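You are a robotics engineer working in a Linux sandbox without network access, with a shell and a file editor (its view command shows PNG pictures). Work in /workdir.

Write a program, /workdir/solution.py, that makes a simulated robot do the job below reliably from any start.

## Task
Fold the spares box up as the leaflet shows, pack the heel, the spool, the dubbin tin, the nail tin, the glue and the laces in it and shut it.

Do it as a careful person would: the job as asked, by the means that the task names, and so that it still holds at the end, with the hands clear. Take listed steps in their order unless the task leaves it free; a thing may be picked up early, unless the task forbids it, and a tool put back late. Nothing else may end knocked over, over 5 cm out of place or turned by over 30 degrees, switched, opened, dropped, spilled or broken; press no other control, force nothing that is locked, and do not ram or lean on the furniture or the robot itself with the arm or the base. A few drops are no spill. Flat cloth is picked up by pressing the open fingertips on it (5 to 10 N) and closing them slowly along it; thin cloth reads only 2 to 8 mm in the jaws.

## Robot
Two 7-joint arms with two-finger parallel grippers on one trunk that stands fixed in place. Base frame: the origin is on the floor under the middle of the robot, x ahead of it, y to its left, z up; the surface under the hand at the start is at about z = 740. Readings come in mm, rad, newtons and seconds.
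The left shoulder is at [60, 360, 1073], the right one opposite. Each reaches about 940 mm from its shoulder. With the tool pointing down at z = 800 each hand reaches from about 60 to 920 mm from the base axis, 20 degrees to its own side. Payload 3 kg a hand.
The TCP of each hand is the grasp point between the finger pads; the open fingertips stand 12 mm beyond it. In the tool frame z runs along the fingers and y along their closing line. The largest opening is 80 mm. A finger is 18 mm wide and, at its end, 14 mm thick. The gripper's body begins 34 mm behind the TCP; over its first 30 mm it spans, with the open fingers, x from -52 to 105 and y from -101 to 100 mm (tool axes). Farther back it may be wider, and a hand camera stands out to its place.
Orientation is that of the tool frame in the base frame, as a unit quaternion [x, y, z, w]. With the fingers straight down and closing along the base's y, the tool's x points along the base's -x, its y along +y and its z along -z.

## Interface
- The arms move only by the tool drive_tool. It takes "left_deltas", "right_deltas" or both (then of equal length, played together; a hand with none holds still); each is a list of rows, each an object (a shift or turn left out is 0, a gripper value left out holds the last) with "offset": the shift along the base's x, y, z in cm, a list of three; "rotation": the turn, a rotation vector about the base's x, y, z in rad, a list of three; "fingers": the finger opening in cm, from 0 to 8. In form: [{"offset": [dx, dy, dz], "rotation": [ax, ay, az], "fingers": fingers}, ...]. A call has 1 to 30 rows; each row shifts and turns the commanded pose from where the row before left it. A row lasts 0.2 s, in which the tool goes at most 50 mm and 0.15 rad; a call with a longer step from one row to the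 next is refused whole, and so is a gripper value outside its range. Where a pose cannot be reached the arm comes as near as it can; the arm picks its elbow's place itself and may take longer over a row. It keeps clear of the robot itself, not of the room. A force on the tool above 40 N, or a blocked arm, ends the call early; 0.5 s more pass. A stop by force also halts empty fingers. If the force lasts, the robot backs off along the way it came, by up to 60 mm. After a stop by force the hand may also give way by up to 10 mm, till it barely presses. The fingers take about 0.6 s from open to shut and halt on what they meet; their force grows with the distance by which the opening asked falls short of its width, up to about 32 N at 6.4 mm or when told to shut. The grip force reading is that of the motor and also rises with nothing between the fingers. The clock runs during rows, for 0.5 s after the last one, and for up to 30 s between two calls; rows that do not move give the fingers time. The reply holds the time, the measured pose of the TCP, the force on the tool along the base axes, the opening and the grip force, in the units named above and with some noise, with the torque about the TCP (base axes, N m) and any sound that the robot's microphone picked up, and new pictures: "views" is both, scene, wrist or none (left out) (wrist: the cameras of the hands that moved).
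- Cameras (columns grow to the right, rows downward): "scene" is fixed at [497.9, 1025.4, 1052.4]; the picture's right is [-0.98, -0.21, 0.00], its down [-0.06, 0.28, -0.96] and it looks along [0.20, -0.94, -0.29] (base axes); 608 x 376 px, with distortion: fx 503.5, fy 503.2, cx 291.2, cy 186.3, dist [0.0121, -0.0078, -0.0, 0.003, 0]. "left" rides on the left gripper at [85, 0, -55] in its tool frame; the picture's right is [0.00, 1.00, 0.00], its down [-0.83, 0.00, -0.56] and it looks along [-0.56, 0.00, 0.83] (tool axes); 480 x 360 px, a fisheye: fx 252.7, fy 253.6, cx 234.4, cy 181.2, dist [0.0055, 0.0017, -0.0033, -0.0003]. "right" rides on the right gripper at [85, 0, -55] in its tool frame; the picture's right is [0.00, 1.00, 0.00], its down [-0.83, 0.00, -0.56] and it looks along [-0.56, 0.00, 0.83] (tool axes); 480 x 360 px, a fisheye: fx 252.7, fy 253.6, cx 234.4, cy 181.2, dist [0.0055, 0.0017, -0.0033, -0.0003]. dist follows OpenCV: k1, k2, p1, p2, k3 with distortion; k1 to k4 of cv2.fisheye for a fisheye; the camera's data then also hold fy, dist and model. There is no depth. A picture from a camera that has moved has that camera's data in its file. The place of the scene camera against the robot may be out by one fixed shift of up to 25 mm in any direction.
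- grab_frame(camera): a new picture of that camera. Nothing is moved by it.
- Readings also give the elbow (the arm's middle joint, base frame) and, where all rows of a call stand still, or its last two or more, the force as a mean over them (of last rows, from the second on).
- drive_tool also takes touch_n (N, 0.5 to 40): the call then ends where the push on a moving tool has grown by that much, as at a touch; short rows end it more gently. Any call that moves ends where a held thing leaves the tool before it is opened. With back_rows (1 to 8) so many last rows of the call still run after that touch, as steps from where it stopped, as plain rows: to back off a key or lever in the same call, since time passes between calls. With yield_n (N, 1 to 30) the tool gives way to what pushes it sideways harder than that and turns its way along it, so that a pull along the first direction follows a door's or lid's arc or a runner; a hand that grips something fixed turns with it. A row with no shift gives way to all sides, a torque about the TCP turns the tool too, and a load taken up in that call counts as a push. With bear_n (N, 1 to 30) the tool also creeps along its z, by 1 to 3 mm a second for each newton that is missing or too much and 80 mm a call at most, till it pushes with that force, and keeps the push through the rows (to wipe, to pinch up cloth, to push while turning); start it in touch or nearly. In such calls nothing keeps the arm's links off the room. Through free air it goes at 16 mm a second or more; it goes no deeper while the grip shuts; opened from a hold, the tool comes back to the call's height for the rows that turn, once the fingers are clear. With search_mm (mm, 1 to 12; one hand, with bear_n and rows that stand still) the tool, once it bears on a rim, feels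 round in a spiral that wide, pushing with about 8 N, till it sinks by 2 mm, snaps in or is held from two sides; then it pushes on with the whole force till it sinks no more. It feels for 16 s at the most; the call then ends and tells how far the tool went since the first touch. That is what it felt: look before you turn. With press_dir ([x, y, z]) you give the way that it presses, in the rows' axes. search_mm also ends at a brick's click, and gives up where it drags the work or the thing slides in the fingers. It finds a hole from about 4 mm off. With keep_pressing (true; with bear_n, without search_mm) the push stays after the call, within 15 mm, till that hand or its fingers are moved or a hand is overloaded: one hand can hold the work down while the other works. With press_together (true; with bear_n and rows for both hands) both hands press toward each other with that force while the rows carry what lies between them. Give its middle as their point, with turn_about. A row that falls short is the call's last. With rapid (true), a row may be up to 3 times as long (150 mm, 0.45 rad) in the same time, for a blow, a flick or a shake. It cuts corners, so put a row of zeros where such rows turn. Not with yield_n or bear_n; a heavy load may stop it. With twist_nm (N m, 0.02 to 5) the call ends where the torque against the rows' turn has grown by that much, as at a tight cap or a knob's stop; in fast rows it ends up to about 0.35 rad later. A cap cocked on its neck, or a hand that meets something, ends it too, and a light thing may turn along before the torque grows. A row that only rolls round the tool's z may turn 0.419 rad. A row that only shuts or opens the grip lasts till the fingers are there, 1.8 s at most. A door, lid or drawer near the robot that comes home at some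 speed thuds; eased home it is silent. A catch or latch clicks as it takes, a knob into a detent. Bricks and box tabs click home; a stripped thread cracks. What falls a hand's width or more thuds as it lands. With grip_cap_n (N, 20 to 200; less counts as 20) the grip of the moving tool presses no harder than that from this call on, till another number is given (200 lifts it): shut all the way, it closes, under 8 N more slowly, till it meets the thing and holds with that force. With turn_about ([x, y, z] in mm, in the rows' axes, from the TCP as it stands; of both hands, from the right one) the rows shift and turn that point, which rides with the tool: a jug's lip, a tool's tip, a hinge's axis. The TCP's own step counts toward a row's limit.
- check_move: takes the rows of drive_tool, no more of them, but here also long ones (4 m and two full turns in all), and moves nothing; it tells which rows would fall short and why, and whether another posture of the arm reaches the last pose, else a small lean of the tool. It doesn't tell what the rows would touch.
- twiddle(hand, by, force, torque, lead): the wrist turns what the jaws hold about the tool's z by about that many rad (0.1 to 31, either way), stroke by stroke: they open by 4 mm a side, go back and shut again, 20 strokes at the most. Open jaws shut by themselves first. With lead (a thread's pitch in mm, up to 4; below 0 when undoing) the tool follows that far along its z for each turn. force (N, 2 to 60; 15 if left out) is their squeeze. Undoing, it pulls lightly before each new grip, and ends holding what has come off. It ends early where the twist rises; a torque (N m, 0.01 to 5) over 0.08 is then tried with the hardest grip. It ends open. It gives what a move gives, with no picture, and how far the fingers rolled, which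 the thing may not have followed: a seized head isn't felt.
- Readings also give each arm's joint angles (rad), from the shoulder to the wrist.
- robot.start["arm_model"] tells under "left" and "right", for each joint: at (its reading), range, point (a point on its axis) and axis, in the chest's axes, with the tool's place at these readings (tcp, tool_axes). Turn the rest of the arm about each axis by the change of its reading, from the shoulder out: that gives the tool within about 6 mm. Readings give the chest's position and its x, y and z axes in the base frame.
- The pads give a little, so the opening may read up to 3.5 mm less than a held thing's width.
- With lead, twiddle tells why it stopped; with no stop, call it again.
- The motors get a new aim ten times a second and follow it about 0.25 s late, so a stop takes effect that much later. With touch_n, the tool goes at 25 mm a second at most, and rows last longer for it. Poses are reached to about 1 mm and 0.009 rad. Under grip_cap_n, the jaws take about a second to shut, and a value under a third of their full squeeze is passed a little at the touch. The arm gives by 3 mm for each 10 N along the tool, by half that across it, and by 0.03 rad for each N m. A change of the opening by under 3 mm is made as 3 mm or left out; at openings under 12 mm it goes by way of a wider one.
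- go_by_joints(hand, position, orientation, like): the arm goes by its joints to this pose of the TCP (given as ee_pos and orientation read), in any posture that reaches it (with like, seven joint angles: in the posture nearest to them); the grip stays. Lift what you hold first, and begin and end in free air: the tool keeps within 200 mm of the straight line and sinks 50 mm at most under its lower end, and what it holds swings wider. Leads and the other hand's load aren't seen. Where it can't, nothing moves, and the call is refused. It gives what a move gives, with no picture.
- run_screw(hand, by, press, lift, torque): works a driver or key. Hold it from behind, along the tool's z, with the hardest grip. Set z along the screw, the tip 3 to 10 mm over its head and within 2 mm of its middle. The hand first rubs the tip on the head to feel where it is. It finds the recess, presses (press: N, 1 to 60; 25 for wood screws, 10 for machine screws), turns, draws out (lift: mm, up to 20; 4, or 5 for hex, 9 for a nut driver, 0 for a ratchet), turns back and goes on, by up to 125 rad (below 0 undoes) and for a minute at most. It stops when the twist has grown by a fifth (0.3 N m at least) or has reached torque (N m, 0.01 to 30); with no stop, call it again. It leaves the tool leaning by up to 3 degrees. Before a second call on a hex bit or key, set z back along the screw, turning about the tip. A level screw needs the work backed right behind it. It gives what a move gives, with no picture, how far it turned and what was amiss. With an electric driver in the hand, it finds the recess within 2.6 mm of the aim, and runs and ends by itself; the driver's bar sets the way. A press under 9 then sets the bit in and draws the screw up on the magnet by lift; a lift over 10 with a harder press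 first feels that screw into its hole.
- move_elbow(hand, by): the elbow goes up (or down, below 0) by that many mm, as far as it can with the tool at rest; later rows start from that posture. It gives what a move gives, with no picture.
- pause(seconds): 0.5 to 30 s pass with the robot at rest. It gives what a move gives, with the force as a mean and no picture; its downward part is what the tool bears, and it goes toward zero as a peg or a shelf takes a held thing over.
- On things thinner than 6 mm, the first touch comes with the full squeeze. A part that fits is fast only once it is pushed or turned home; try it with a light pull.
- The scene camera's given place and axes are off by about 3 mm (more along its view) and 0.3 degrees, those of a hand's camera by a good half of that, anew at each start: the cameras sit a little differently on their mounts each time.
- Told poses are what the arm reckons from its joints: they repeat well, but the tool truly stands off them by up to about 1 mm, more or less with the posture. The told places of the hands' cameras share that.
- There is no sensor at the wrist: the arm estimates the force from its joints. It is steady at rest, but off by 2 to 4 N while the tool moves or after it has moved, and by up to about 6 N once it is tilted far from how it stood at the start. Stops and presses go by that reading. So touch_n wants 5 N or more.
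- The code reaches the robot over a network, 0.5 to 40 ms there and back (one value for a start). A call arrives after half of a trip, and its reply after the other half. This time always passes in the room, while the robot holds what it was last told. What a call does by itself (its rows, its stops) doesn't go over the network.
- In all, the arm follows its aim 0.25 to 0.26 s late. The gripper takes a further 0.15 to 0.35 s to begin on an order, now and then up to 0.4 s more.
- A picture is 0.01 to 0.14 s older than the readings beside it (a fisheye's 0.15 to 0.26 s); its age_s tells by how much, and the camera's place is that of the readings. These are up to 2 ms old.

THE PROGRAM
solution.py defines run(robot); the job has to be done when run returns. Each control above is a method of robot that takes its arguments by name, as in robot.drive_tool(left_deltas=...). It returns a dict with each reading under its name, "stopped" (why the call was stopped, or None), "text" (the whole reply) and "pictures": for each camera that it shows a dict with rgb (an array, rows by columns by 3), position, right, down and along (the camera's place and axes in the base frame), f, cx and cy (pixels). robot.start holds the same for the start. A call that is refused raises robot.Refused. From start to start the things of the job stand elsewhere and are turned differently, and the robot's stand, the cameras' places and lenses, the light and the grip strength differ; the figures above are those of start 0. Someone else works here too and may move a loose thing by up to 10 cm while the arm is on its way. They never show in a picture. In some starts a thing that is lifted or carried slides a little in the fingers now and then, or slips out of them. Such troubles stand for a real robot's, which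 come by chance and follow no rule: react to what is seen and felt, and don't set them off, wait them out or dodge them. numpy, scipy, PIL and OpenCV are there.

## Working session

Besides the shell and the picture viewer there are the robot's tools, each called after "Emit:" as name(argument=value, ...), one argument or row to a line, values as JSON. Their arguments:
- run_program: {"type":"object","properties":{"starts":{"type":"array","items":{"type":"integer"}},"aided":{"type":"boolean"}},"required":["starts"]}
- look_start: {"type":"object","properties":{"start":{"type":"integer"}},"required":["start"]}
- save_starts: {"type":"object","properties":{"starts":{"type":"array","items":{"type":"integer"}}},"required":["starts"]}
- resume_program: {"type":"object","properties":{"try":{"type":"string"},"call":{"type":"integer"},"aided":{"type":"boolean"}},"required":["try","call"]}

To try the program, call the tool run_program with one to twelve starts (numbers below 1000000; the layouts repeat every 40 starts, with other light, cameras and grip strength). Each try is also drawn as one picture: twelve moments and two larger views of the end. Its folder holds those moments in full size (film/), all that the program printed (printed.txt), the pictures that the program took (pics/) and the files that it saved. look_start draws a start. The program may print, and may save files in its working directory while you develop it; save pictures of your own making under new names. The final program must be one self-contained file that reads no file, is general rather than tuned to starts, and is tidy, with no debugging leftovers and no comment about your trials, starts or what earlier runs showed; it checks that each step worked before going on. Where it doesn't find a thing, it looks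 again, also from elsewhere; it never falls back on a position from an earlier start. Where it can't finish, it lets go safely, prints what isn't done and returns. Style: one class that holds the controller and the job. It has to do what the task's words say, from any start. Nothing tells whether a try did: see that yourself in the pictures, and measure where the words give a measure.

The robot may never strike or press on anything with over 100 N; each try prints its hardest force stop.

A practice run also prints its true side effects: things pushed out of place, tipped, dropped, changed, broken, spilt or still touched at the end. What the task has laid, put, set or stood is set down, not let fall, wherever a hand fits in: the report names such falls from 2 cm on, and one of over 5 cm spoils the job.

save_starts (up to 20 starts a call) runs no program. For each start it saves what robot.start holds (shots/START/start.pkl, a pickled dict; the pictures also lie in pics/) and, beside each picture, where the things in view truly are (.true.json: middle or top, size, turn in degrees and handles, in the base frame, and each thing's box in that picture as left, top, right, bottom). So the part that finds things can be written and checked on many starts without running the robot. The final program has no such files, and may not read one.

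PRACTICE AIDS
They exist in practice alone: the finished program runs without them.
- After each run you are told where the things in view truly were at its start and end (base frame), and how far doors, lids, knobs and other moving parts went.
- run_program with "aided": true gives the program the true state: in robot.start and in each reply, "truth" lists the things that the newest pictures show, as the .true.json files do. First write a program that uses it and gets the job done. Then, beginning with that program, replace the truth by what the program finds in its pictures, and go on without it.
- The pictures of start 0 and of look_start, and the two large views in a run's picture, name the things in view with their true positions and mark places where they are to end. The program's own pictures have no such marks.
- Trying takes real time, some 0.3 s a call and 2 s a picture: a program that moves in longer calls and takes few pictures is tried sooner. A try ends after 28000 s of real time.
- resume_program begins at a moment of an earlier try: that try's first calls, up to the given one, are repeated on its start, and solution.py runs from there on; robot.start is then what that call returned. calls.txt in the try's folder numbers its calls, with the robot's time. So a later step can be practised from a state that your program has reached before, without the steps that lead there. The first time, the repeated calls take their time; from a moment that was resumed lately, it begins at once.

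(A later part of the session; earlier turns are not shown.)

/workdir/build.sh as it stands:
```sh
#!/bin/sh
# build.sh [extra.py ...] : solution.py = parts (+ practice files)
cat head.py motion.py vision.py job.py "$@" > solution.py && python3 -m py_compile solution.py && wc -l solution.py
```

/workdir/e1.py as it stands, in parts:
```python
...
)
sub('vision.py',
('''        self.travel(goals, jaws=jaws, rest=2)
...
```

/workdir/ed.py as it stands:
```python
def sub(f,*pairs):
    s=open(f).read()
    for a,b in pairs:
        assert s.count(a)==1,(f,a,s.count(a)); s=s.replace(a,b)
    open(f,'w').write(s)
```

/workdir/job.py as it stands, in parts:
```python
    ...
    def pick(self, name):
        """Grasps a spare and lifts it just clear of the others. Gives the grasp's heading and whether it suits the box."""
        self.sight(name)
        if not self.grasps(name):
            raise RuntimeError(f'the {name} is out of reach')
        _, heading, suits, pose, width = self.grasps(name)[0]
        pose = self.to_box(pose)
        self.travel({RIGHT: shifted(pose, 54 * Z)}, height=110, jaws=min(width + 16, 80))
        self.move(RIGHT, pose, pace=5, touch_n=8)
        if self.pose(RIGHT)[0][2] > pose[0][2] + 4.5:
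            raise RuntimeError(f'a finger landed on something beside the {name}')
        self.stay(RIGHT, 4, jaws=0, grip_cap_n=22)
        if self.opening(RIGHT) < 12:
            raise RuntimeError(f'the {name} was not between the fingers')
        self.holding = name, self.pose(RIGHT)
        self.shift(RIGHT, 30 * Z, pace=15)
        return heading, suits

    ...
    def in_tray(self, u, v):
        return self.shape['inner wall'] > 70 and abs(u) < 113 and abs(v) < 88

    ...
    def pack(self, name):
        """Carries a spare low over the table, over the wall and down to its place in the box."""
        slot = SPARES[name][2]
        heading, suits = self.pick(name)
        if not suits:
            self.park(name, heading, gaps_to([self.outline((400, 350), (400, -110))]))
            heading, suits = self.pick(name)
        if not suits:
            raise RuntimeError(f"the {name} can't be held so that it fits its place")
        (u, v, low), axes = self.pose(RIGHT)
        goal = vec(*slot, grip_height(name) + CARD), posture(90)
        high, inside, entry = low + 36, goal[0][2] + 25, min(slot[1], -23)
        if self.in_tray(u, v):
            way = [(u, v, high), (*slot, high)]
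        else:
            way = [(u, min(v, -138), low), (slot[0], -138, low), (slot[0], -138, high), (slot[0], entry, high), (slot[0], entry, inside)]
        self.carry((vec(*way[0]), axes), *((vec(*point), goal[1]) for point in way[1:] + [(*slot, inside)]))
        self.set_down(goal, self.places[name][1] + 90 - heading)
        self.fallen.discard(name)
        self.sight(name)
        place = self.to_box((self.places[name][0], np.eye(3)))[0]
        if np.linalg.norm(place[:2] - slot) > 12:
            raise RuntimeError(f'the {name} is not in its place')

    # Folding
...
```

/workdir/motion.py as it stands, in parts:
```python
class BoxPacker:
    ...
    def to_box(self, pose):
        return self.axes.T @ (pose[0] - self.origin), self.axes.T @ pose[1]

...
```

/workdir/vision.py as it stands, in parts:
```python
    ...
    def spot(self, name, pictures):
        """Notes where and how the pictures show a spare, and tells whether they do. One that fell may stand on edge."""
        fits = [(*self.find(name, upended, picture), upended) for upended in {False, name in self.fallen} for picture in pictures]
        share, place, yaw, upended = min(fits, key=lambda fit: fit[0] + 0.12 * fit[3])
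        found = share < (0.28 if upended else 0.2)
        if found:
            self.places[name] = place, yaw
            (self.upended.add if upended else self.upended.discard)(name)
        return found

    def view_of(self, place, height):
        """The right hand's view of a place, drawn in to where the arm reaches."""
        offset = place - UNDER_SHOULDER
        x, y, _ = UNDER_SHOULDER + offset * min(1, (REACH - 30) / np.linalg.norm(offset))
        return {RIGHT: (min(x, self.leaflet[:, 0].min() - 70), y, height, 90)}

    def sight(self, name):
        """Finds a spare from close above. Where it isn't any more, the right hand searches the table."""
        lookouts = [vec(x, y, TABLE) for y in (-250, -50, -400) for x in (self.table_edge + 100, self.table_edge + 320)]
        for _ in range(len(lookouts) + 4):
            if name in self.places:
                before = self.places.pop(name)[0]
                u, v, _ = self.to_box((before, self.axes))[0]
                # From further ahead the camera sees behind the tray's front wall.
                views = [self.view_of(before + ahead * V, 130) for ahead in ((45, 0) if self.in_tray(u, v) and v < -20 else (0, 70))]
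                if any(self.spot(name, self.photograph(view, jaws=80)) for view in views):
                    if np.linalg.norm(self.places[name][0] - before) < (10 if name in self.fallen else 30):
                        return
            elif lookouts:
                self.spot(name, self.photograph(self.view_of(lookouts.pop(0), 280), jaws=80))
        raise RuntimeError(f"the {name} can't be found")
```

```bash
cd /workdir && sed -n '/^DROP 407/,/^DROP 481/p' runs/082_start93/log.txt | cut -c1-150; awk '$1>=407 && $1<=426' runs/082_start93/trace.txt | cut -c1-150; echo; sed -n '/^DROP 275/,/^DROP 316/p' runs/082_start93/log.txt | cut -c1-150;  awk '$1>=276 && $1<=296' runs/082_start93/trace.txt | cut -c1-150; echo; sed -n '/^DROP 415/,/^DROP 467/p' runs/082_start81/log.txt | cut -c1-150;  awk '$1>=432 && $1<=450' runs/082_start81/trace.txt | cut -c1-150
```

```text
DROP 407 glue at -44 -100 -> [ -42.5 -110.    15. ] 0.0 
  withdraw 407 RuntimeError('the glue slipped out')
410 767s box 562 0 -0.2 err -0.9 -0.8 -0.2 n164 m0.52 FW=90(90) WT=88(86) IW=91(93) BW=40 L=3(6) Fl=62(57) NW=97(95) NS=89 NFE=90 NBE=93 FW=97(95) FS=
  412 spot glue 0.34 ^0.03 [ 517.7 -109.1] err [-1.3 -0.1] 0 z15 UP
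  414 spot glue 0.10 ^0.01 [ 519.2 -103.3] err [0.2 5.7] 0 z15 
  425 spot glue 0.25 NONE [519.0, -54.0, 758.0]  
  427 spot glue 0.20 NONE [519.0, -54.0, 758.0]  
  430 spot glue 0.52 NONE [519.0, -54.0, 758.0]  
  432 spot glue 0.44 NONE [519.0, -54.0, 758.0]  
  434 spot glue 0.24 NONE [519.0, -54.0, 758.0]  
  436 spot glue 0.29 NONE [519.0, -54.0, 758.0]  
  438 spot glue 1.00 NONE [519.0, -54.0, 758.0]  
  440 spot glue 1.00 NONE [519.0, -54.0, 758.0]  
  withdraw 440 RuntimeError("the glue can't be found")
443 810s box 562 1 -0.3 err -1.0 -0.4 -0.3 n190 m0.39 FW=90(90) WT=88(86) IW=91(93) BW=40 L=3(6) Fl=62(57) NW=97(95) NS=89(89) NFE=90 NBE=93 FW=97(95)
  445 spot glue 0.54 NONE [519.0, -54.0, 758.0]  
  447 spot glue 0.49 NONE [519.0, -54.0, 758.0]  
  449 spot glue 0.24 NONE [519.0, -54.0, 758.0]  
  451 spot glue 0.25 NONE [519.0, -54.0, 758.0]  
  453 spot glue 1.00 NONE [519.0, -54.0, 758.0]  
  455 spot glue 1.00 NONE [519.0, -54.0, 758.0]  
  withdraw 455 RuntimeError("the glue can't be found")
458 828s box 562 0 -0.2 err -1.1 -0.7 -0.2 n181 m0.48 FW=90(90) WT=88(86) IW=91(93) BW=40 L=3(6) Fl=62(57) NW=97(95) NS=89(89) NFE=90 NBE=93 FW=97(95)
  460 spot glue 0.48 NONE [519.0, -54.0, 758.0]  
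  462 spot glue 0.48 NONE [519.0, -54.0, 758.0]  
  464 spot glue 0.24 NONE [519.0, -54.0, 758.0]  
  466 spot glue 0.25 NONE [519.0, -54.0, 758.0]  
  468 spot glue 1.00 NONE [519.0, -54.0, 758.0]  
  470 spot glue 1.00 NONE [519.0, -54.0, 758.0]  
GAVE UP 470 the glue can't be found
  withdraw 470 RuntimeError("the glue can't be found")
  472 spot laces 0.04 [ 552.2 -284.6] err [-0.8 -0.6] 1  
DROP 481 laces at 44 -74 -> [ 45.2 -56.1  18. ] -180.0 
408 767 photograph:618 l [ -1.2 301.5 269.9] F[-0.  2.  1.] w0.0 | r [   1.9 -200.1  229.6] F[1. 1. 0.] w22.7  
411 769 photograph:618 r [-42.8 -38.  129.3] F[ 1. -2.  2.] w79.8  
413 771 photograph:618 r [ -43.5 -109.   128.8] F[1. 0. 1.] w79.8  
415 772 pick:852 r [ -41.6 -103.3   73.6] F[-0. -1.  2.] w75.9  
416 775 pick:853 r [ -41.8 -102.9   19.8] F[ 0. -0.  2.] w75.9  
417 778 pick:856 r [ -41.8 -102.9   19.8] F[ 0. -0.  2.] w59.1  
418 779 pick:860 r [ -42.  -102.8   49.5] F[ 0. -0.  0.] w59.1  
419 781 pack:970 r [-43.7 -48.1  47.7] F[ 0. -2. -1.] w59.1  
420 783 set_down:871 r [-43.5 -48.7  31.3] F[ 0.  1. -0.] w59.1  
421 784 set_down:872 r [-44.1 -48.4  22.8] F[1. 2. 1.] w59.1 stopped in row 4 (right hand): the force on the tool changed 
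422 786 set_down:877 r [-43.1 -48.1  22.7] F[0. 1. 1.] w68.0  
423 787 set_down:878 r [-43.  -48.6 123.3] F[ 2. -1.  0.] w68.0  
424 788 photograph:618 r [-43.3  -4.2 129.8] F[-1. -1. -0.] w80.1  
426 790 photograph:618 r [-43.6 -48.9 129.4] F[ 0. -0. -1.] w80.1  

DROP 275 heel at -18 -84 -> [ -19.9 -132.9    8. ] 88.0 
  withdraw 275 RuntimeError('the heel slipped out')
278 582s box 562 0 -0.2 err -0.5 0.1 -0.2 n182 m0.46 FW=90(90) WT=88(86) IW=91(93) BW=41 L=3(6) Fl=62(57) NW=97(95) NS=89(89) NFE=90 NBE=93 FW=97(95) 
  280 spot heel 0.17 ^0.09 [ 541.4 -128.9] err [0.4 3.1] 1 z8 
  282 spot heel 0.07 ^0.14 [ 540.5 -129.8] err [-0.5  2.2] -3 z8 
  withdraw 284 RuntimeError('a finger landed on something beside the heel')
290 596s box 561 0 -0.3 err -0.6 0.4 -0.3 n171 m0.42 FW=90(90) WT=88(86) IW=91(93) BW=41 L=3(6) Fl=62(57) NW=97(95) NS=89(89) NFE=90 NBE=93 FW=97(95) 
  292 spot heel 0.08 ^0.12 [ 475.9 -160.2] err [-1.1  0.8] 2 z8 
  294 spot heel 0.08 ^0.11 [ 478.3 -159.5] err [1.3 1.5] 4 z8 
  305 spot heel 0.06 [540.6  56.9] err [-1.4  2.9] 1  
  307 spot spool 0.03 [ 820.3 -190.6] err [ 0.3 -0.6] -4  
DROP 316 spool at 48 -89 -> [ 47.8 -40.1  14. ] 41.0 
276 582 photograph:618 l [ -1.5 301.4 269.2] F[-0.  1.  0.] w0.0 | r [  -0.1 -200.5  230.8] F[ 0. -0.  1.] w12.0  
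279 584 photograph:618 r [-19.  -23.6 130. ] F[-0.  1. -1.] w79.8  
281 586 photograph:618 r [ -20.1 -130.2  130. ] F[ 0.  1. -1.] w79.8  
283 588 pick:852 r [ -21.  -131.2   73.8] F[1. 1. 1.] w67.8  
284 590 pick:853 r [ -20.7 -130.6   28.5] F[-1.  1.  1.] w65.0 stopped in row 11 (right hand): the force on the tool change 
285 592 back_off:484 r [ -20.7 -130.6   28.5] F[-1.  1.  1.] w75.0  
286 594 back_off:485 r [ -20.6 -131.    88.4] F[-1.  0.  1.] w75.0  
287 594 back_off:487 r [ -20.9 -171.2  149.5] F[ 1.  2. -2.] w75.0  
288 596 photograph:618 l [ -1.4 301.3 269.7] F[1. 2. 0.] w0.0 | r [   0.5 -200.9  230.3] F[ 1. -0.  1.] w43.7  
291 598 photograph:618 r [ -21.  -130.9  129.8] F[3. 1. 0.] w80.1  
293 600 photograph:618 r [ -85.2 -162.1  130.5] F[1. 1. 1.] w80.1  
295 603 pick:852 r [ -82.9 -160.    73.7] F[0. 0. 1.] w65.0  
296 606 pick:853 r [ -81.9 -160.1   22.2] F[-0.  1.  3.] w65.0 stopped in row 11 (right hand): the force on the tool change 

DROP 415 dubbin tin at -44 -76 -> [-44.8 -38.6  11. ] 72.0 
  withdraw 415 RuntimeError('the dubbin tin slipped out')
418 812s box 633 1 -0.0 err -0.3 0.3 -0.0 n190 m0.36 FW=90(90) WT=88(85) IW=91(94) BW=38 L=6(6) Fl=61(58) NW=96(95) NS=89(89) NFE=90 NBE=93 FW=96(94) 
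  420 spot dubbin tin 0.10 ^0.18 [588.1 -36.2] err [0.1 0.8] 18 z11 
  422 spot dubbin tin 0.04 ^0.29 [588.  -37.1] err [-0.  -0.1] 25 z11 
  433 spot dubbin tin 0.09 [588.1   0.9] err [0.1 2.9] 14  
  435 spot nail tin 0.05 [ 835.6 -300.9] err [-0.4  1.1] -41  
  withdraw 437 RuntimeError('a finger landed on something beside the nail tin')
443 848s box 633 1 0.0 err -0.2 -0.9 0.0 n195 m0.36 FW=90(90) WT=88(85) IW=91(94) BW=38 L=6(6) Fl=61(58) NW=96(95) NS=89(89) NFE=90 NBE=93 FW=96(94) F
  445 spot nail tin 0.05 [ 887.1 -290.7] err [-0.9 -0.7] 5  
  447 spot nail tin 0.06 [ 888.  -290.4] err [ 0.  -0.4] -3  
  458 spot nail tin 0.06 [ 836.2 -301. ] err [ 0.2 -0. ] -18  
DROP 467 nail tin at 44 -59 -> [ 42.2 -46.1  11. ] -161.0 
432 833 photograph:618 r [-44.9  -4.6 129.4] F[-1. -1. -1.] w79.8  
434 836 photograph:618 r [ 179.  -304.6  129.6] F[-1. -0. -2.] w79.8  
436 838 pick:852 r [ 202.1 -303.4   73.5] F[-2. -0. -1.] w62.7  
437 841 pick:853 r [ 202.9 -303.1   29.9] F[-1.  0. -0.] w62.7 stopped in row 11 (right hand): the force on the tool change 
438 842 back_off:484 r [ 201.8 -303.5   29.7] F[-2. -1.  0.] w72.6  
439 844 back_off:485 r [ 201.8 -303.3   88.6] F[-1. -1. -1.] w72.6  
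440 845 back_off:487 r [ 202.2 -343.2  149.3] F[-2.  0. -1.] w72.6  
441 848 photograph:618 l [-34.2 301.5 270. ] F[-1.  0. -1.] w0.0 | r [ -33.2 -200.1  229.4] F[-1. -1. -1.] w0.0  
444 851 photograph:618 r [ 179.1 -304.1  129.2] F[-1. -1. -1.] w80.2  
446 852 photograph:618 r [ 178.7 -298.6  129.8] F[-1.  0. -2.] w80.2  
448 856 pick:852 r [ 255.5 -290.8   73.4] F[-2. -1. -2.] w63.1  
449 858 pick:853 r [ 255.4 -290.8   19.2] F[-2. -1. -0.] w63.1  
450 860 pick:856 r [ 255.4 -290.8   19.1] F[-1. -1. -0.] w46.0  
```

```bash
cd /workdir && python3 - <<'E'
from ed import sub
sub('vision.py',
("""                # From further ahead the camera sees behind the tray's front wall.
                views = [self.view_of(before + ahead * V, 130) for ahead in ((45, 0) if self.in_tray(u, v) and v < -20 else (0, 70))]
""","""                # From further ahead the camera looks down more steeply: behind the front wall, and at how a spare stands.
                steep = name in self.fallen or self.in_tray(u, v) and v < -20
                views = [self.view_of(before + ahead * V, 130) for ahead in ((45, 0) if steep else (0, 70))]
"""),
("fit[0] + 0.12 * fit[3]","fit[0] + 0.1 * fit[3]"))
sub('job.py',
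("""        self.fallen.discard(name)
        self.sight(name)
        place = self.to_box((self.places[name][0], np.eye(3)))[0]
        if np.linalg.norm(place[:2] - slot) > 12:
            raise RuntimeError(f'the {name} is not in its place')
""","""        self.sight(name)
        place = self.to_box((self.places[name][0], np.eye(3)))[0]
        if np.linalg.norm(place[:2] - slot) > 12 or name in self.upended:
            raise RuntimeError(f'the {name} is not lying in its place')
"""))
E
sed -n 262,300p job.py
```

```text
        self.hold_down(holder, (0, -42 * sv))
        for su, name in ((-1, 'near'), (1, 'far')):
            if self.shape[f"{name} {'back' if sv > 0 else 'front'} ear"] > 75:
                continue

            def ways(angles):
                return [wedge(vec(su * 133, 83.3 * sv, 1.5), out, EAR - np.interp(angle, (14, 45), (1, 0)), -90 * sv, angle, 12,
                              np.interp(angle, (12, 30, 70), (4, 9, 18))) for angle in angles]

            self.travel({hand: shifted(ways([12])[0], out * 8)}, height=110, jaws=0)
            self.move(hand, *ways((12, 20, 30, 40, 50, 60, 70, 78)), pace=6)
            self.move(hand, *ways(np.linspace(89, 165, 8)), pace=10, rest=20 if sv > 0 else 2)
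            self.move(hand, *ways(np.linspace(148, 80, 5)), pace=14)
            self.shift(hand, out * 20 + 60 * Z)
        self.travel({hand: at(vec(0, 240 * sv, 150), posture(-45 * sv))})

    def raise_side(self, su):
        """Starts a side by pushing on its ear's edge, then wedges it upright."""
        hand, out = LEFT if su > 0 else RIGHT, U * su
        self.hold_down(*((RIGHT, (-20, 0)) if su > 0 else (LEFT, (25, 35))))

        def on_ear(angle, gap=0):
            edge = arc(vec(su * 111.5, su * 81, 1.5), out, angle, 50.5 + gap, -np.interp(angle, (0, 60), (25, 35)))
            return at(edge + out * FINGER, posture(0, 12, V * su))

        def under(angle):
            return wedge(vec(su * 111.5, su * 45, 1.5), out, 52.7, 0, angle, np.interp(angle, (40, 90), (18, 10)), np.interp(angle, (18, 60), (8, 12)))

        self.travel({hand: on_ear(0, 10)}, height=120, jaws=0)
        self.move(hand, *map(on_ear, np.linspace(0, 60, 11)), pace=6, rest=2)
        self.move(hand, on_ear(40, 10), on_ear(20, 25), pace=12)
        self.move(hand, shifted(under(18), out * 12 + 25 * Z), shifted(under(18), out * 8))
        self.move(hand, *map(under, (18, 25, 30, 40, 50, 60, 70, 78, 85, 92, 96)), pace=6, rest=10)
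        self.shift(hand, out * 50, pace=12)
        self.travel({hand: at(vec(su * 100, su * 240, 150), posture(-45 * su))})

    def raise_front(self):
        """Tilts the blank by an ear to get the fingers under the front's end, and pushes the front wall upright."""
        crease, grip = vec(0, -86.5, 1.5), arc(vec(111.5, 81, 1.5), U, self.shape['far side'], 32, -38)
```

```bash
cd /workdir && ./build.sh dbg.py
```

```text
1439 solution.py
```

Emit:
run_program(
  starts=[208,209,210,211,212,213,214,215,216,217,218,219],
)

```text
start 208: the program ran to its end; ended at 869 s after 438 calls; force stops 0; side effects: none; picture: runs/083_start208/film.png
truly, at the start (base frame, mm): spares box middle [595.0, 320.0, 741.0], turned 35.0 degrees; heel middle [606.0, -111.0, 748.0], turned 5.0 degrees; spares box inside top [594.0, 321.0, 743.0], turned 35.0 degrees; spool middle [607.0, -15.0, 751.0], turned 124.0 degrees; dubbin tin middle [521.0, -42.0, 748.0], turned -141.0 degrees; nail tin middle [779.0, -181.0, 748.0], turned 178.0 degrees; glue middle [454.0, 68.0, 749.0], turned 12.0 degrees; laces middle [573.0, 60.0, 749.0], turned -156.0 degrees; spares box left side middle [482.0, 240.0, 741.0], turned to 0.0 degrees (shut 90.0, open 0.0); spares box left back ear middle [417.0, 332.0, 741.0], turned to 0.0 degrees (shut 90.0, open 0.0); spares box back wall middle [529.0, 412.0, 741.0], turned to -0.0 degrees (shut 90.0, open 0.0); spares box left front ear middle [547.0, 148.0, 741.0], turned to -0.0 degrees (shut 90.0, open 0.0); spares box front wall middle [660.0, 227.0, 741.0], turned to -0.0 degrees (shut 90.0, open 0.0); spares box wall top middle [677.0, 203.0, 741.0], turned to -0.0 degrees (shut 90.0, open 0.0); spares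 box inner wall middle [694.0, 179.0, 741.0], turned to -0.0 degrees (shut 90.0, open 0.0); spares box left lid wing middle [361.0, 430.0, 741.0], turned to 0.0 degrees (shut 90.0, open 0.0)
truly, at the end (base frame, mm): spares box wall top middle [546.0, -84.0, 795.0], turned to 85.4 degrees (shut 90.0, open 0.0); spares box front wall middle [546.0, -88.0, 768.0], turned to 89.5 degrees (shut 90.0, open 0.0); spares box inner wall middle [546.0, -81.0, 769.0], turned to 93.8 degrees (shut 90.0, open 0.0); spares box lid middle [547.0, 6.0, 792.0], turned to 94.2 degrees (shut 90.0, open 0.0); spares box right side middle [658.0, -2.0, 768.0], turned to 89.6 degrees (shut 90.0, open 0.0); spares box left side middle [435.0, 0.0, 768.0], turned to 89.6 degrees (shut 90.0, open 0.0); suede eraser middle [562.0, -432.0, 757.0], turned -90.0 degrees; spares box back wall middle [547.0, 87.0, 768.0], turned to 87.8 degrees (shut 90.0, open 0.0); cream jar middle [472.0, -447.0, 763.0], turned -90.0 degrees; leaflet middle [904.0, 329.0, 873.0], turned -91.0 degrees; welt brush middle [472.0, -552.0, 759.0], turned -90.0 degrees
truly, parts that move: spares box left side turns from 90 (shut) to 0 (open) degrees: 0 at the start, -0.1 to 92 on the way, 89.6 at the end; spares box left back ear turns from 90 (shut) to 0 (open) degrees: 0 at the start, 0 to 165.5 on the way, 89.8 at the end; spares box back wall turns from 90 (shut) to 0 (open) degrees: -0 at the start, -0.7 to 90.5 on the way, 87.8 at the end; spares box left front ear turns from 90 (shut) to 0 (open) degrees: -0 at the start, -0 to 164.8 on the way, 89.6 at the end; spares box front wall turns from 90 (shut) to 0 (open) degrees: -0 at the start, -0.1 to 90.5 on the way, 89.5 at the end; spares box wall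 top turns from 90 (shut) to 0 (open) degrees: -0 at the start, -0.1 to 98.7 on the way, 85.4 at the end; spares box inner wall turns from 90 (shut) to 0 (open) degrees: -0 at the start, -0 to 113.3 on the way, 93.8 at the end; spares box left lid wing turns from 90 (shut) to 0 (open) degrees: 0 at the start, 0 to 162.8 on the way, 93.7 at the end

start 209: the program ran to its end; ended at 779 s after 390 calls; force stops 0; side effects: none; picture: runs/083_start209/film.png
truly, at the start (base frame, mm): spares box middle [539.0, 170.0, 741.0], turned -9.0 degrees; heel middle [800.0, -127.0, 748.0], turned 79.0 degrees; spares box inside top [539.0, 172.0, 743.0], turned -9.0 degrees; spool middle [637.0, -143.0, 751.0], turned -18.0 degrees; dubbin tin middle [413.0, -185.0, 748.0], turned -107.0 degrees; nail tin middle [714.0, -288.0, 748.0], turned 118.0 degrees; glue middle [528.0, -90.0, 749.0], turned -89.0 degrees; laces middle [732.0, -71.0, 749.0], turned 74.0 degrees; spares box back wall middle [556.0, 282.0, 741.0], turned to -0.0 degrees (shut 90.0, open 0.0); spares box left side middle [402.0, 191.0, 741.0], turned to 0.0 degrees (shut 90.0, open 0.0); spares box left back ear middle [419.0, 302.0, 741.0], turned to 0.0 degrees (shut 90.0, open 0.0); spares box front wall middle [521.0, 58.0, 741.0], turned to -0.0 degrees (shut 90.0, open 0.0); spares box inner wall middle [512.0, 0.0, 741.0], turned to -0.0 degrees (shut 90.0, open 0.0); spares box left front ear middle [385.0, 80.0, 741.0], turned to -0.0 degrees (shut 90.0, open 0.0); spares box wall top middle [517.0, 29.0, 741.0], turned to -0.0 degrees (shut 90.0, open 0.0); spares box right side middle [675.0, 149.0, 741.0], turned to 0.0 degrees (shut 90.0, open 0.0)
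truly, at the end (base frame, mm): spares box middle [556.0, -2.0, 741.0], turned 0.0 degrees; spares box wall top middle [556.0, -86.0, 795.0], turned to 85.7 degrees (shut 90.0, open 0.0); spares box front wall middle [556.0, -89.0, 768.0], turned to 89.5 degrees (shut 90.0, open 0.0); spares box inner wall middle [556.0, -82.0, 769.0], turned to 93.5 degrees (shut 90.0, open 0.0); spares box lid flap middle [556.0, -77.0, 768.0], turned to 86.0 degrees (shut 90.0, open 0.0); spares box lid middle [556.0, 5.0, 792.0], turned to 93.7 degrees (shut 90.0, open 0.0); spares box right side middle [668.0, -3.0, 768.0], turned to 89.5 degrees (shut 90.0, open 0.0); spares box left side middle [444.0, -2.0, 768.0], turned to 89.5 degrees (shut 90.0, open 0.0); spares box back wall middle [556.0, 85.0, 768.0], turned to 87.7 degrees (shut 90.0, open 0.0); spares box left back ear middle [474.0, 81.0, 768.0], turned to 89.7 degrees (shut 90.0, open 0.0); suede eraser middle [562.0, -532.0, 757.0], turned -90.0 degrees; cream jar middle [472.0, -547.0, 763.0], turned -90.0 degrees; leaflet middle [938.0, 176.0, 873.0], turned -82.0 degrees
truly, parts that move: spares box back wall turns from 90 (shut) to 0 (open) degrees: -0 at the start, -0.8 to 90.6 on the way, 87.7 at the end; spares box left side turns from 90 (shut) to 0 (open) degrees: 0 at the start, -0.1 to 92 on the way, 89.5 at the end; spares box left back ear turns from 90 (shut) to 0 (open) degrees: 0 at the start, 0 to 164.5 on the way, 89.7 at the end; spares box front wall turns from 90 (shut) to 0 (open) degrees: -0 at the start, -0 to 90.5 on the way, 89.5 at the end; spares box inner wall turns from 90 (shut) to 0 (open) degrees: -0 at the start, -0 to 111.3 on the way, 93.5 at the end; spares box left front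 ear turns from 90 (shut) to 0 (open) degrees: -0 at the start, -0 to 164.4 on the way, 89.6 at the end; spares box wall top turns from 90 (shut) to 0 (open) degrees: -0 at the start, -0 to 98.6 on the way, 85.7 at the end; spares box right side turns from 90 (shut) to 0 (open) degrees: 0 at the start, -0.1 to 92 on the way, 89.5 at the end

start 210: the program ran to its end; ended at 856 s after 435 calls; force stops 0; side effects: none; picture: runs/083_start210/film.png
truly, at the start (base frame, mm): spares box middle [665.0, 183.0, 741.0], turned -12.0 degrees; heel middle [859.0, -88.0, 748.0], turned 102.0 degrees; spares box inside top [665.0, 184.0, 743.0], turned -12.0 degrees; spool middle [670.0, -173.0, 751.0], turned -138.0 degrees; dubbin tin middle [484.0, 56.0, 750.0], turned 47.0 degrees; nail tin middle [504.0, -50.0, 748.0], turned 55.0 degrees; glue middle [588.0, -130.0, 749.0], turned 91.0 degrees; laces middle [690.0, 10.0, 752.0], turned -142.0 degrees; spares box left side middle [529.0, 211.0, 741.0], turned to -0.0 degrees (shut 90.0, open 0.0); spares box left back ear middle [552.0, 321.0, 741.0], turned to 0.0 degrees (shut 90.0, open 0.0); spares box back wall middle [687.0, 294.0, 741.0], turned to -0.0 degrees (shut 90.0, open 0.0); spares box left front ear middle [507.0, 100.0, 741.0], turned to -0.0 degrees (shut 90.0, open 0.0); spares box left lid wing middle [585.0, 429.0, 741.0], turned to 0.0 degrees (shut 90.0, open 0.0); spares box front wall middle [642.0, 72.0, 741.0], turned to -0.0 degrees (shut 90.0, open 0.0); spares box lid middle [709.0, 399.0, 741.0], turned to 0.0 degrees (shut 90.0, open 0.0); spares box wall top middle [636.0, 43.0, 741.0], turned to 0.0 degrees (shut 90.0, open 0.0)
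truly, at the end (base frame, mm): spares box wall top middle [582.0, -81.0, 795.0], turned to 85.4 degrees (shut 90.0, open 0.0); spares box front wall middle [582.0, -84.0, 768.0], turned to 89.5 degrees (shut 90.0, open 0.0); spares box inner wall middle [582.0, -77.0, 769.0], turned to 93.8 degrees (shut 90.0, open 0.0); spares box lid flap middle [582.0, -72.0, 768.0], turned to 86.0 degrees (shut 90.0, open 0.0); spares box lid middle [582.0, 10.0, 792.0], turned to 93.8 degrees (shut 90.0, open 0.0); spares box left lid wing middle [476.0, 7.0, 772.0], turned to 93.2 degrees (shut 90.0, open 0.0); spares box right side middle [694.0, 4.0, 768.0], turned to 89.5 degrees (shut 90.0, open 0.0); spares box left side middle [470.0, 3.0, 768.0], turned to 89.5 degrees (shut 90.0, open 0.0); suede eraser middle [612.0, -432.0, 757.0], turned -90.0 degrees; spares box back wall middle [581.0, 91.0, 768.0], turned to 87.7 degrees (shut 90.0, open 0.0); cream jar middle [522.0, -447.0, 763.0], turned -90.0 degrees; welt brush middle [522.0, -552.0, 759.0], turned -90.0 degrees
truly, parts that move: spares box left side turns from 90 (shut) to 0 (open) degrees: -0 at the start, -1.2 to 91.5 on the way, 89.5 at the end; spares box left back ear turns from 90 (shut) to 0 (open) degrees: 0 at the start, 0 to 163.6 on the way, 89.7 at the end; spares box back wall turns from 90 (shut) to 0 (open) degrees: -0 at the start, -1.5 to 90.6 on the way, 87.7 at the end; spares box left front ear turns from 90 (shut) to 0 (open) degrees: -0 at the start, -0.2 to 165.7 on the way, 89.6 at the end; spares box left lid wing turns from 90 (shut) to 0 (open) degrees: 0 at the start, 0 to 162.9 on the way, 93.2 at the end; spares box front wall turns from 90 (shut) to 0 (open) degrees: -0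 at the start, -0 to 90.5 on the way, 89.5 at the end; spares box lid turns from 90 (shut) to 0 (open) degrees: 0 at the start, -1.5 to 93.8 on the way, 93.8 at the end; spares box wall top turns from 90 (shut) to 0 (open) degrees: 0 at the start, 0 to 98.5 on the way, 85.4 at the end

start 211: the program ran to its end; ended at 891 s after 444 calls; force stops 0; side effects: none; picture: runs/083_start211/film.png
truly, at the start (base frame, mm): spares box middle [550.0, 211.0, 741.0], turned 6.0 degrees; heel middle [811.0, -89.0, 748.0], turned -23.0 degrees; spares box inside top [550.0, 212.0, 743.0], turned 6.0 degrees; spool middle [622.0, -48.0, 751.0], turned 10.0 degrees; dubbin tin middle [458.0, 23.0, 751.0], turned 158.0 degrees; nail tin middle [711.0, -225.0, 748.0], turned 145.0 degrees; glue middle [576.0, -164.0, 749.0], turned 97.0 degrees; laces middle [480.0, -185.0, 749.0], turned 25.0 degrees; spares box left side middle [413.0, 195.0, 741.0], turned to 0.0 degrees (shut 90.0, open 0.0); spares box back wall middle [538.0, 323.0, 741.0], turned to 0.0 degrees (shut 90.0, open 0.0); spares box front wall middle [563.0, 98.0, 741.0], turned to -0.0 degrees (shut 90.0, open 0.0); spares box left back ear middle [401.0, 307.0, 741.0], turned to 0.0 degrees (shut 90.0, open 0.0); spares box wall top middle [566.0, 68.0, 741.0], turned to 0.0 degrees (shut 90.0, open 0.0); spares box left front ear middle [425.0, 84.0, 741.0], turned to 0.0 degrees (shut 90.0, open 0.0); spares box right side middle [687.0, 226.0, 742.0], turned to -0.0 degrees (shut 90.0, open 0.0); spares box inner wall middle [569.0, 39.0, 741.0], turned to 0.0 degrees (shut 90.0, open 0.0)
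truly, at the end (base frame, mm): spares box wall top middle [556.0, -83.0, 795.0], turned to 85.0 degrees (shut 90.0, open 0.0); spares box front wall middle [556.0, -86.0, 768.0], turned to 89.5 degrees (shut 90.0, open 0.0); spares box inner wall middle [556.0, -79.0, 769.0], turned to 94.2 degrees (shut 90.0, open 0.0); spares box lid middle [556.0, 8.0, 792.0], turned to 94.0 degrees (shut 90.0, open 0.0); spares box left lid wing middle [450.0, 4.0, 771.0], turned to 93.6 degrees (shut 90.0, open 0.0); spares box left side middle [444.0, 0.0, 768.0], turned to 89.5 degrees (shut 90.0, open 0.0); spares box right side middle [667.0, 1.0, 768.0], turned to 89.5 degrees (shut 90.0, open 0.0); spares box back wall middle [555.0, 88.0, 768.0], turned to 87.7 degrees (shut 90.0, open 0.0); suede eraser middle [562.0, -482.0, 757.0], turned -90.0 degrees; cream jar middle [472.0, -497.0, 763.0], turned -90.0 degrees; leaflet middle [907.0, 269.0, 873.0], turned -90.0 degrees
truly, parts that move: spares box left side turns from 90 (shut) to 0 (open) degrees: 0 at the start, -0.1 to 92 on the way, 89.5 at the end; spares box back wall turns from 90 (shut) to 0 (open) degrees: 0 at the start, -0.7 to 90.6 on the way, 87.7 at the end; spares box front wall turns from 90 (shut) to 0 (open) degrees: -0 at the start, -0 to 90.5 on the way, 89.5 at the end; spares box left back ear turns from 90 (shut) to 0 (open) degrees: 0 at the start, 0 to 164.2 on the way, 89.8 at the end; spares box wall top turns from 90 (shut) to 0 (open) degrees: 0 at the start, 0 to 98.1 on the way, 85 at the end; spares box left front ear turns from 90 (shut) to 0 (open) degrees: 0 at the start, -0.1 to 165.5 on the way, 89.6 at the end; spares box right side turns from 90 (shut) to 0 (open) degrees: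 -0 at the start, -0.2 to 92 on the way, 89.5 at the end; spares box inner wall turns from 90 (shut) to 0 (open) degrees: 0 at the start, 0 to 113.7 on the way, 94.2 at the end

start 212: the program ran to its end; ended at 876 s after 440 calls; force stops 0; side effects: none; picture: runs/083_start212/film.png
truly, at the start (base frame, mm): spares box middle [694.0, 210.0, 741.0], turned 8.0 degrees; heel middle [841.0, -68.0, 748.0], turned 130.0 degrees; spares box inside top [694.0, 212.0, 743.0], turned 8.0 degrees; spool middle [735.0, -196.0, 751.0], turned -29.0 degrees; dubbin tin middle [618.0, -73.0, 748.0], turned -84.0 degrees; nail tin middle [741.0, -83.0, 748.0], turned -8.0 degrees; glue middle [552.0, -103.0, 749.0], turned 73.0 degrees; laces middle [884.0, -215.0, 749.0], turned 107.0 degrees; spares box left side middle [557.0, 190.0, 741.0], turned to 0.0 degrees (shut 90.0, open 0.0); spares box left back ear middle [541.0, 302.0, 741.0], turned to 0.0 degrees (shut 90.0, open 0.0); spares box left front ear middle [573.0, 79.0, 741.0], turned to -0.0 degrees (shut 90.0, open 0.0); spares box back wall middle [678.0, 322.0, 741.0], turned to -0.0 degrees (shut 90.0, open 0.0); spares box front wall middle [710.0, 98.0, 741.0], turned to -0.0 degrees (shut 90.0, open 0.0); spares box left lid wing middle [535.0, 414.0, 741.0], turned to 0.0 degrees (shut 90.0, open 0.0); spares box wall top middle [714.0, 68.0, 741.0], turned to -0.0 degrees (shut 90.0, open 0.0); spares box inner wall middle [718.0, 39.0, 741.0], turned to -0.0 degrees (shut 90.0, open 0.0)
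truly, at the end (base frame, mm): spares box middle [632.0, 0.0, 741.0], turned 0.0 degrees; spares box wall top middle [632.0, -83.0, 795.0], turned to 84.2 degrees (shut 90.0, open 0.0); spares box front wall middle [632.0, -86.0, 768.0], turned to 89.5 degrees (shut 90.0, open 0.0); spares box inner wall middle [632.0, -79.0, 769.0], turned to 95.0 degrees (shut 90.0, open 0.0); spares box lid middle [632.0, 7.0, 792.0], turned to 94.1 degrees (shut 90.0, open 0.0); spares box left side middle [520.0, 1.0, 768.0], turned to 89.6 degrees (shut 90.0, open 0.0); spares box right side middle [744.0, 0.0, 768.0], turned to 89.6 degrees (shut 90.0, open 0.0); spares box back wall middle [632.0, 88.0, 768.0], turned to 87.8 degrees (shut 90.0, open 0.0); spares box left back ear middle [550.0, 84.0, 768.0], turned to 89.7 degrees (shut 90.0, open 0.0); suede eraser middle [662.0, -532.0, 757.0], turned -90.0 degrees; cream jar middle [572.0, -547.0, 763.0], turned -90.0 degrees
truly, parts that move: spares box left side turns from 90 (shut) to 0 (open) degrees: 0 at the start, -1 to 92 on the way, 89.6 at the end; spares box left back ear turns from 90 (shut) to 0 (open) degrees: 0 at the start, 0 to 164.4 on the way, 89.7 at the end; spares box left front ear turns from 90 (shut) to 0 (open) degrees: -0 at the start, -0 to 165.7 on the way, 89.6 at the end; spares box back wall turns from 90 (shut) to 0 (open) degrees: -0 at the start, -0.6 to 90.6 on the way, 87.8 at the end; spares box front wall turns from 90 (shut) to 0 (open) degrees: -0 at the start, -0 to 90.5 on the way, 89.5 at the end; spares box left lid wing turns from 90 (shut) to 0 (open) degrees: 0 at the start, 0 to 165.6 on the way, 95.1 at the end; spares box wall top turns from 90 (shut) to 0 (open) degrees: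 -0 at the start, -0 to 98.4 on the way, 84.2 at the end; spares box inner wall turns from 90 (shut) to 0 (open) degrees: -0 at the start, -0 to 111.6 on the way, 95 at the end

start 213: the program ran to its end; ended at 764 s after 370 calls; force stops 0; side effects: none; picture: runs/083_start213/film.png
truly, at the start (base frame, mm): spares box middle [622.0, 129.0, 741.0], turned -13.0 degrees; heel middle [799.0, -104.0, 748.0], turned -129.0 degrees; spares box inside top [622.0, 130.0, 743.0], turned -13.0 degrees; spool middle [820.0, -190.0, 751.0], turned -41.0 degrees; dubbin tin middle [732.0, -271.0, 748.0], turned 178.0 degrees; nail tin middle [523.0, -144.0, 748.0], turned -137.0 degrees; glue middle [687.0, -142.0, 749.0], turned 83.0 degrees; laces middle [553.0, -284.0, 749.0], turned 106.0 degrees; spares box left side middle [487.0, 159.0, 741.0], turned to 0.0 degrees (shut 90.0, open 0.0); spares box left back ear middle [512.0, 269.0, 741.0], turned to 0.0 degrees (shut 90.0, open 0.0); spares box left front ear middle [463.0, 49.0, 741.0], turned to -0.0 degrees (shut 90.0, open 0.0); spares box back wall middle [647.0, 239.0, 741.0], turned to -0.0 degrees (shut 90.0, open 0.0); spares box front wall middle [597.0, 18.0, 741.0], turned to -0.0 degrees (shut 90.0, open 0.0); spares box wall top middle [591.0, -11.0, 741.0], turned to -0.0 degrees (shut 90.0, open 0.0); spares box inner wall middle [584.0, -40.0, 741.0], turned to -0.0 degrees (shut 90.0, open 0.0); spares box left lid wing middle [546.0, 376.0, 741.0], turned to 0.0 degrees (shut 90.0, open 0.0)
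truly, at the end (base frame, mm): spares box wall top middle [562.0, -82.0, 795.0], turned to 84.9 degrees (shut 90.0, open 0.0); spares box front wall middle [562.0, -85.0, 768.0], turned to 89.5 degrees (shut 90.0, open 0.0); spares box inner wall middle [562.0, -78.0, 769.0], turned to 94.3 degrees (shut 90.0, open 0.0); spares box lid middle [562.0, 8.0, 791.0], turned to 94.2 degrees (shut 90.0, open 0.0); spares box left side middle [450.0, 1.0, 768.0], turned to 89.6 degrees (shut 90.0, open 0.0); spares box right side middle [674.0, 2.0, 768.0], turned to 89.6 degrees (shut 90.0, open 0.0); spares box back wall middle [562.0, 89.0, 768.0], turned to 88.1 degrees (shut 90.0, open 0.0); suede eraser middle [562.0, -582.0, 757.0], turned -90.0 degrees
truly, parts that move: spares box left side turns from 90 (shut) to 0 (open) degrees: 0 at the start, -0.2 to 92 on the way, 89.6 at the end; spares box left back ear turns from 90 (shut) to 0 (open) degrees: 0 at the start, 0 to 164.5 on the way, 89.5 at the end; spares box left front ear turns from 90 (shut) to 0 (open) degrees: -0 at the start, -0.1 to 165.1 on the way, 89.6 at the end; spares box back wall turns from 90 (shut) to 0 (open) degrees: -0 at the start, -0.4 to 90.6 on the way, 88.1 at the end; spares box front wall turns from 90 (shut) to 0 (open) degrees: -0 at the start, -0 to 90.5 on the way, 89.5 at the end; spares box wall top turns from 90 (shut) to 0 (open) degrees: -0 at the start, -0 to 98.4 on the way, 84.9 at the end; spares box inner wall turns from 90 (shut) to 0 (open) degrees: -0 at the start, -0 to 115.2 on the way, 94.3 at the end; spares box left lid wing turns from 90 (shut) to 0 (open) degrees: 0 at the start, 0 to 164.3 on the way, 94.5 at the end

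start 214: the program ran to its end; ended at 886 s after 445 calls; force stops 0; side effects: none; picture: runs/083_start214/film.png
truly, at the start (base frame, mm): spares box middle [535.0, 218.0, 742.0], turned 18.0 degrees; heel middle [721.0, -3.0, 748.0], turned -27.0 degrees; spares box inside top [535.0, 220.0, 743.0], turned 18.0 degrees; spool middle [620.0, -23.0, 751.0], turned 33.0 degrees; dubbin tin middle [505.0, -100.0, 748.0], turned -10.0 degrees; nail tin middle [740.0, -171.0, 748.0], turned 27.0 degrees; glue middle [467.0, -200.0, 749.0], turned 14.0 degrees; laces middle [411.0, -52.0, 749.0], turned 147.0 degrees; spares box right side middle [667.0, 261.0, 742.0], turned to -0.0 degrees (shut 90.0, open 0.0); spares box right back ear middle [632.0, 368.0, 742.0], turned to -0.0 degrees (shut 90.0, open 0.0); spares box back wall middle [501.0, 326.0, 742.0], turned to -0.1 degrees (shut 90.0, open 0.0); spares box right front ear middle [701.0, 153.0, 742.0], turned to 0.0 degrees (shut 90.0, open 0.0); spares box right lid wing middle [588.0, 471.0, 742.0], turned to 0.0 degrees (shut 90.0, open 0.0); leaflet middle [911.0, 263.0, 873.0], turned -93.0 degrees; spares box front wall middle [570.0, 110.0, 742.0], turned to 0.0 degrees (shut 90.0, open 0.0); spares box lid middle [468.0, 429.0, 742.0], turned to 0.1 degrees (shut 90.0, open 0.0)
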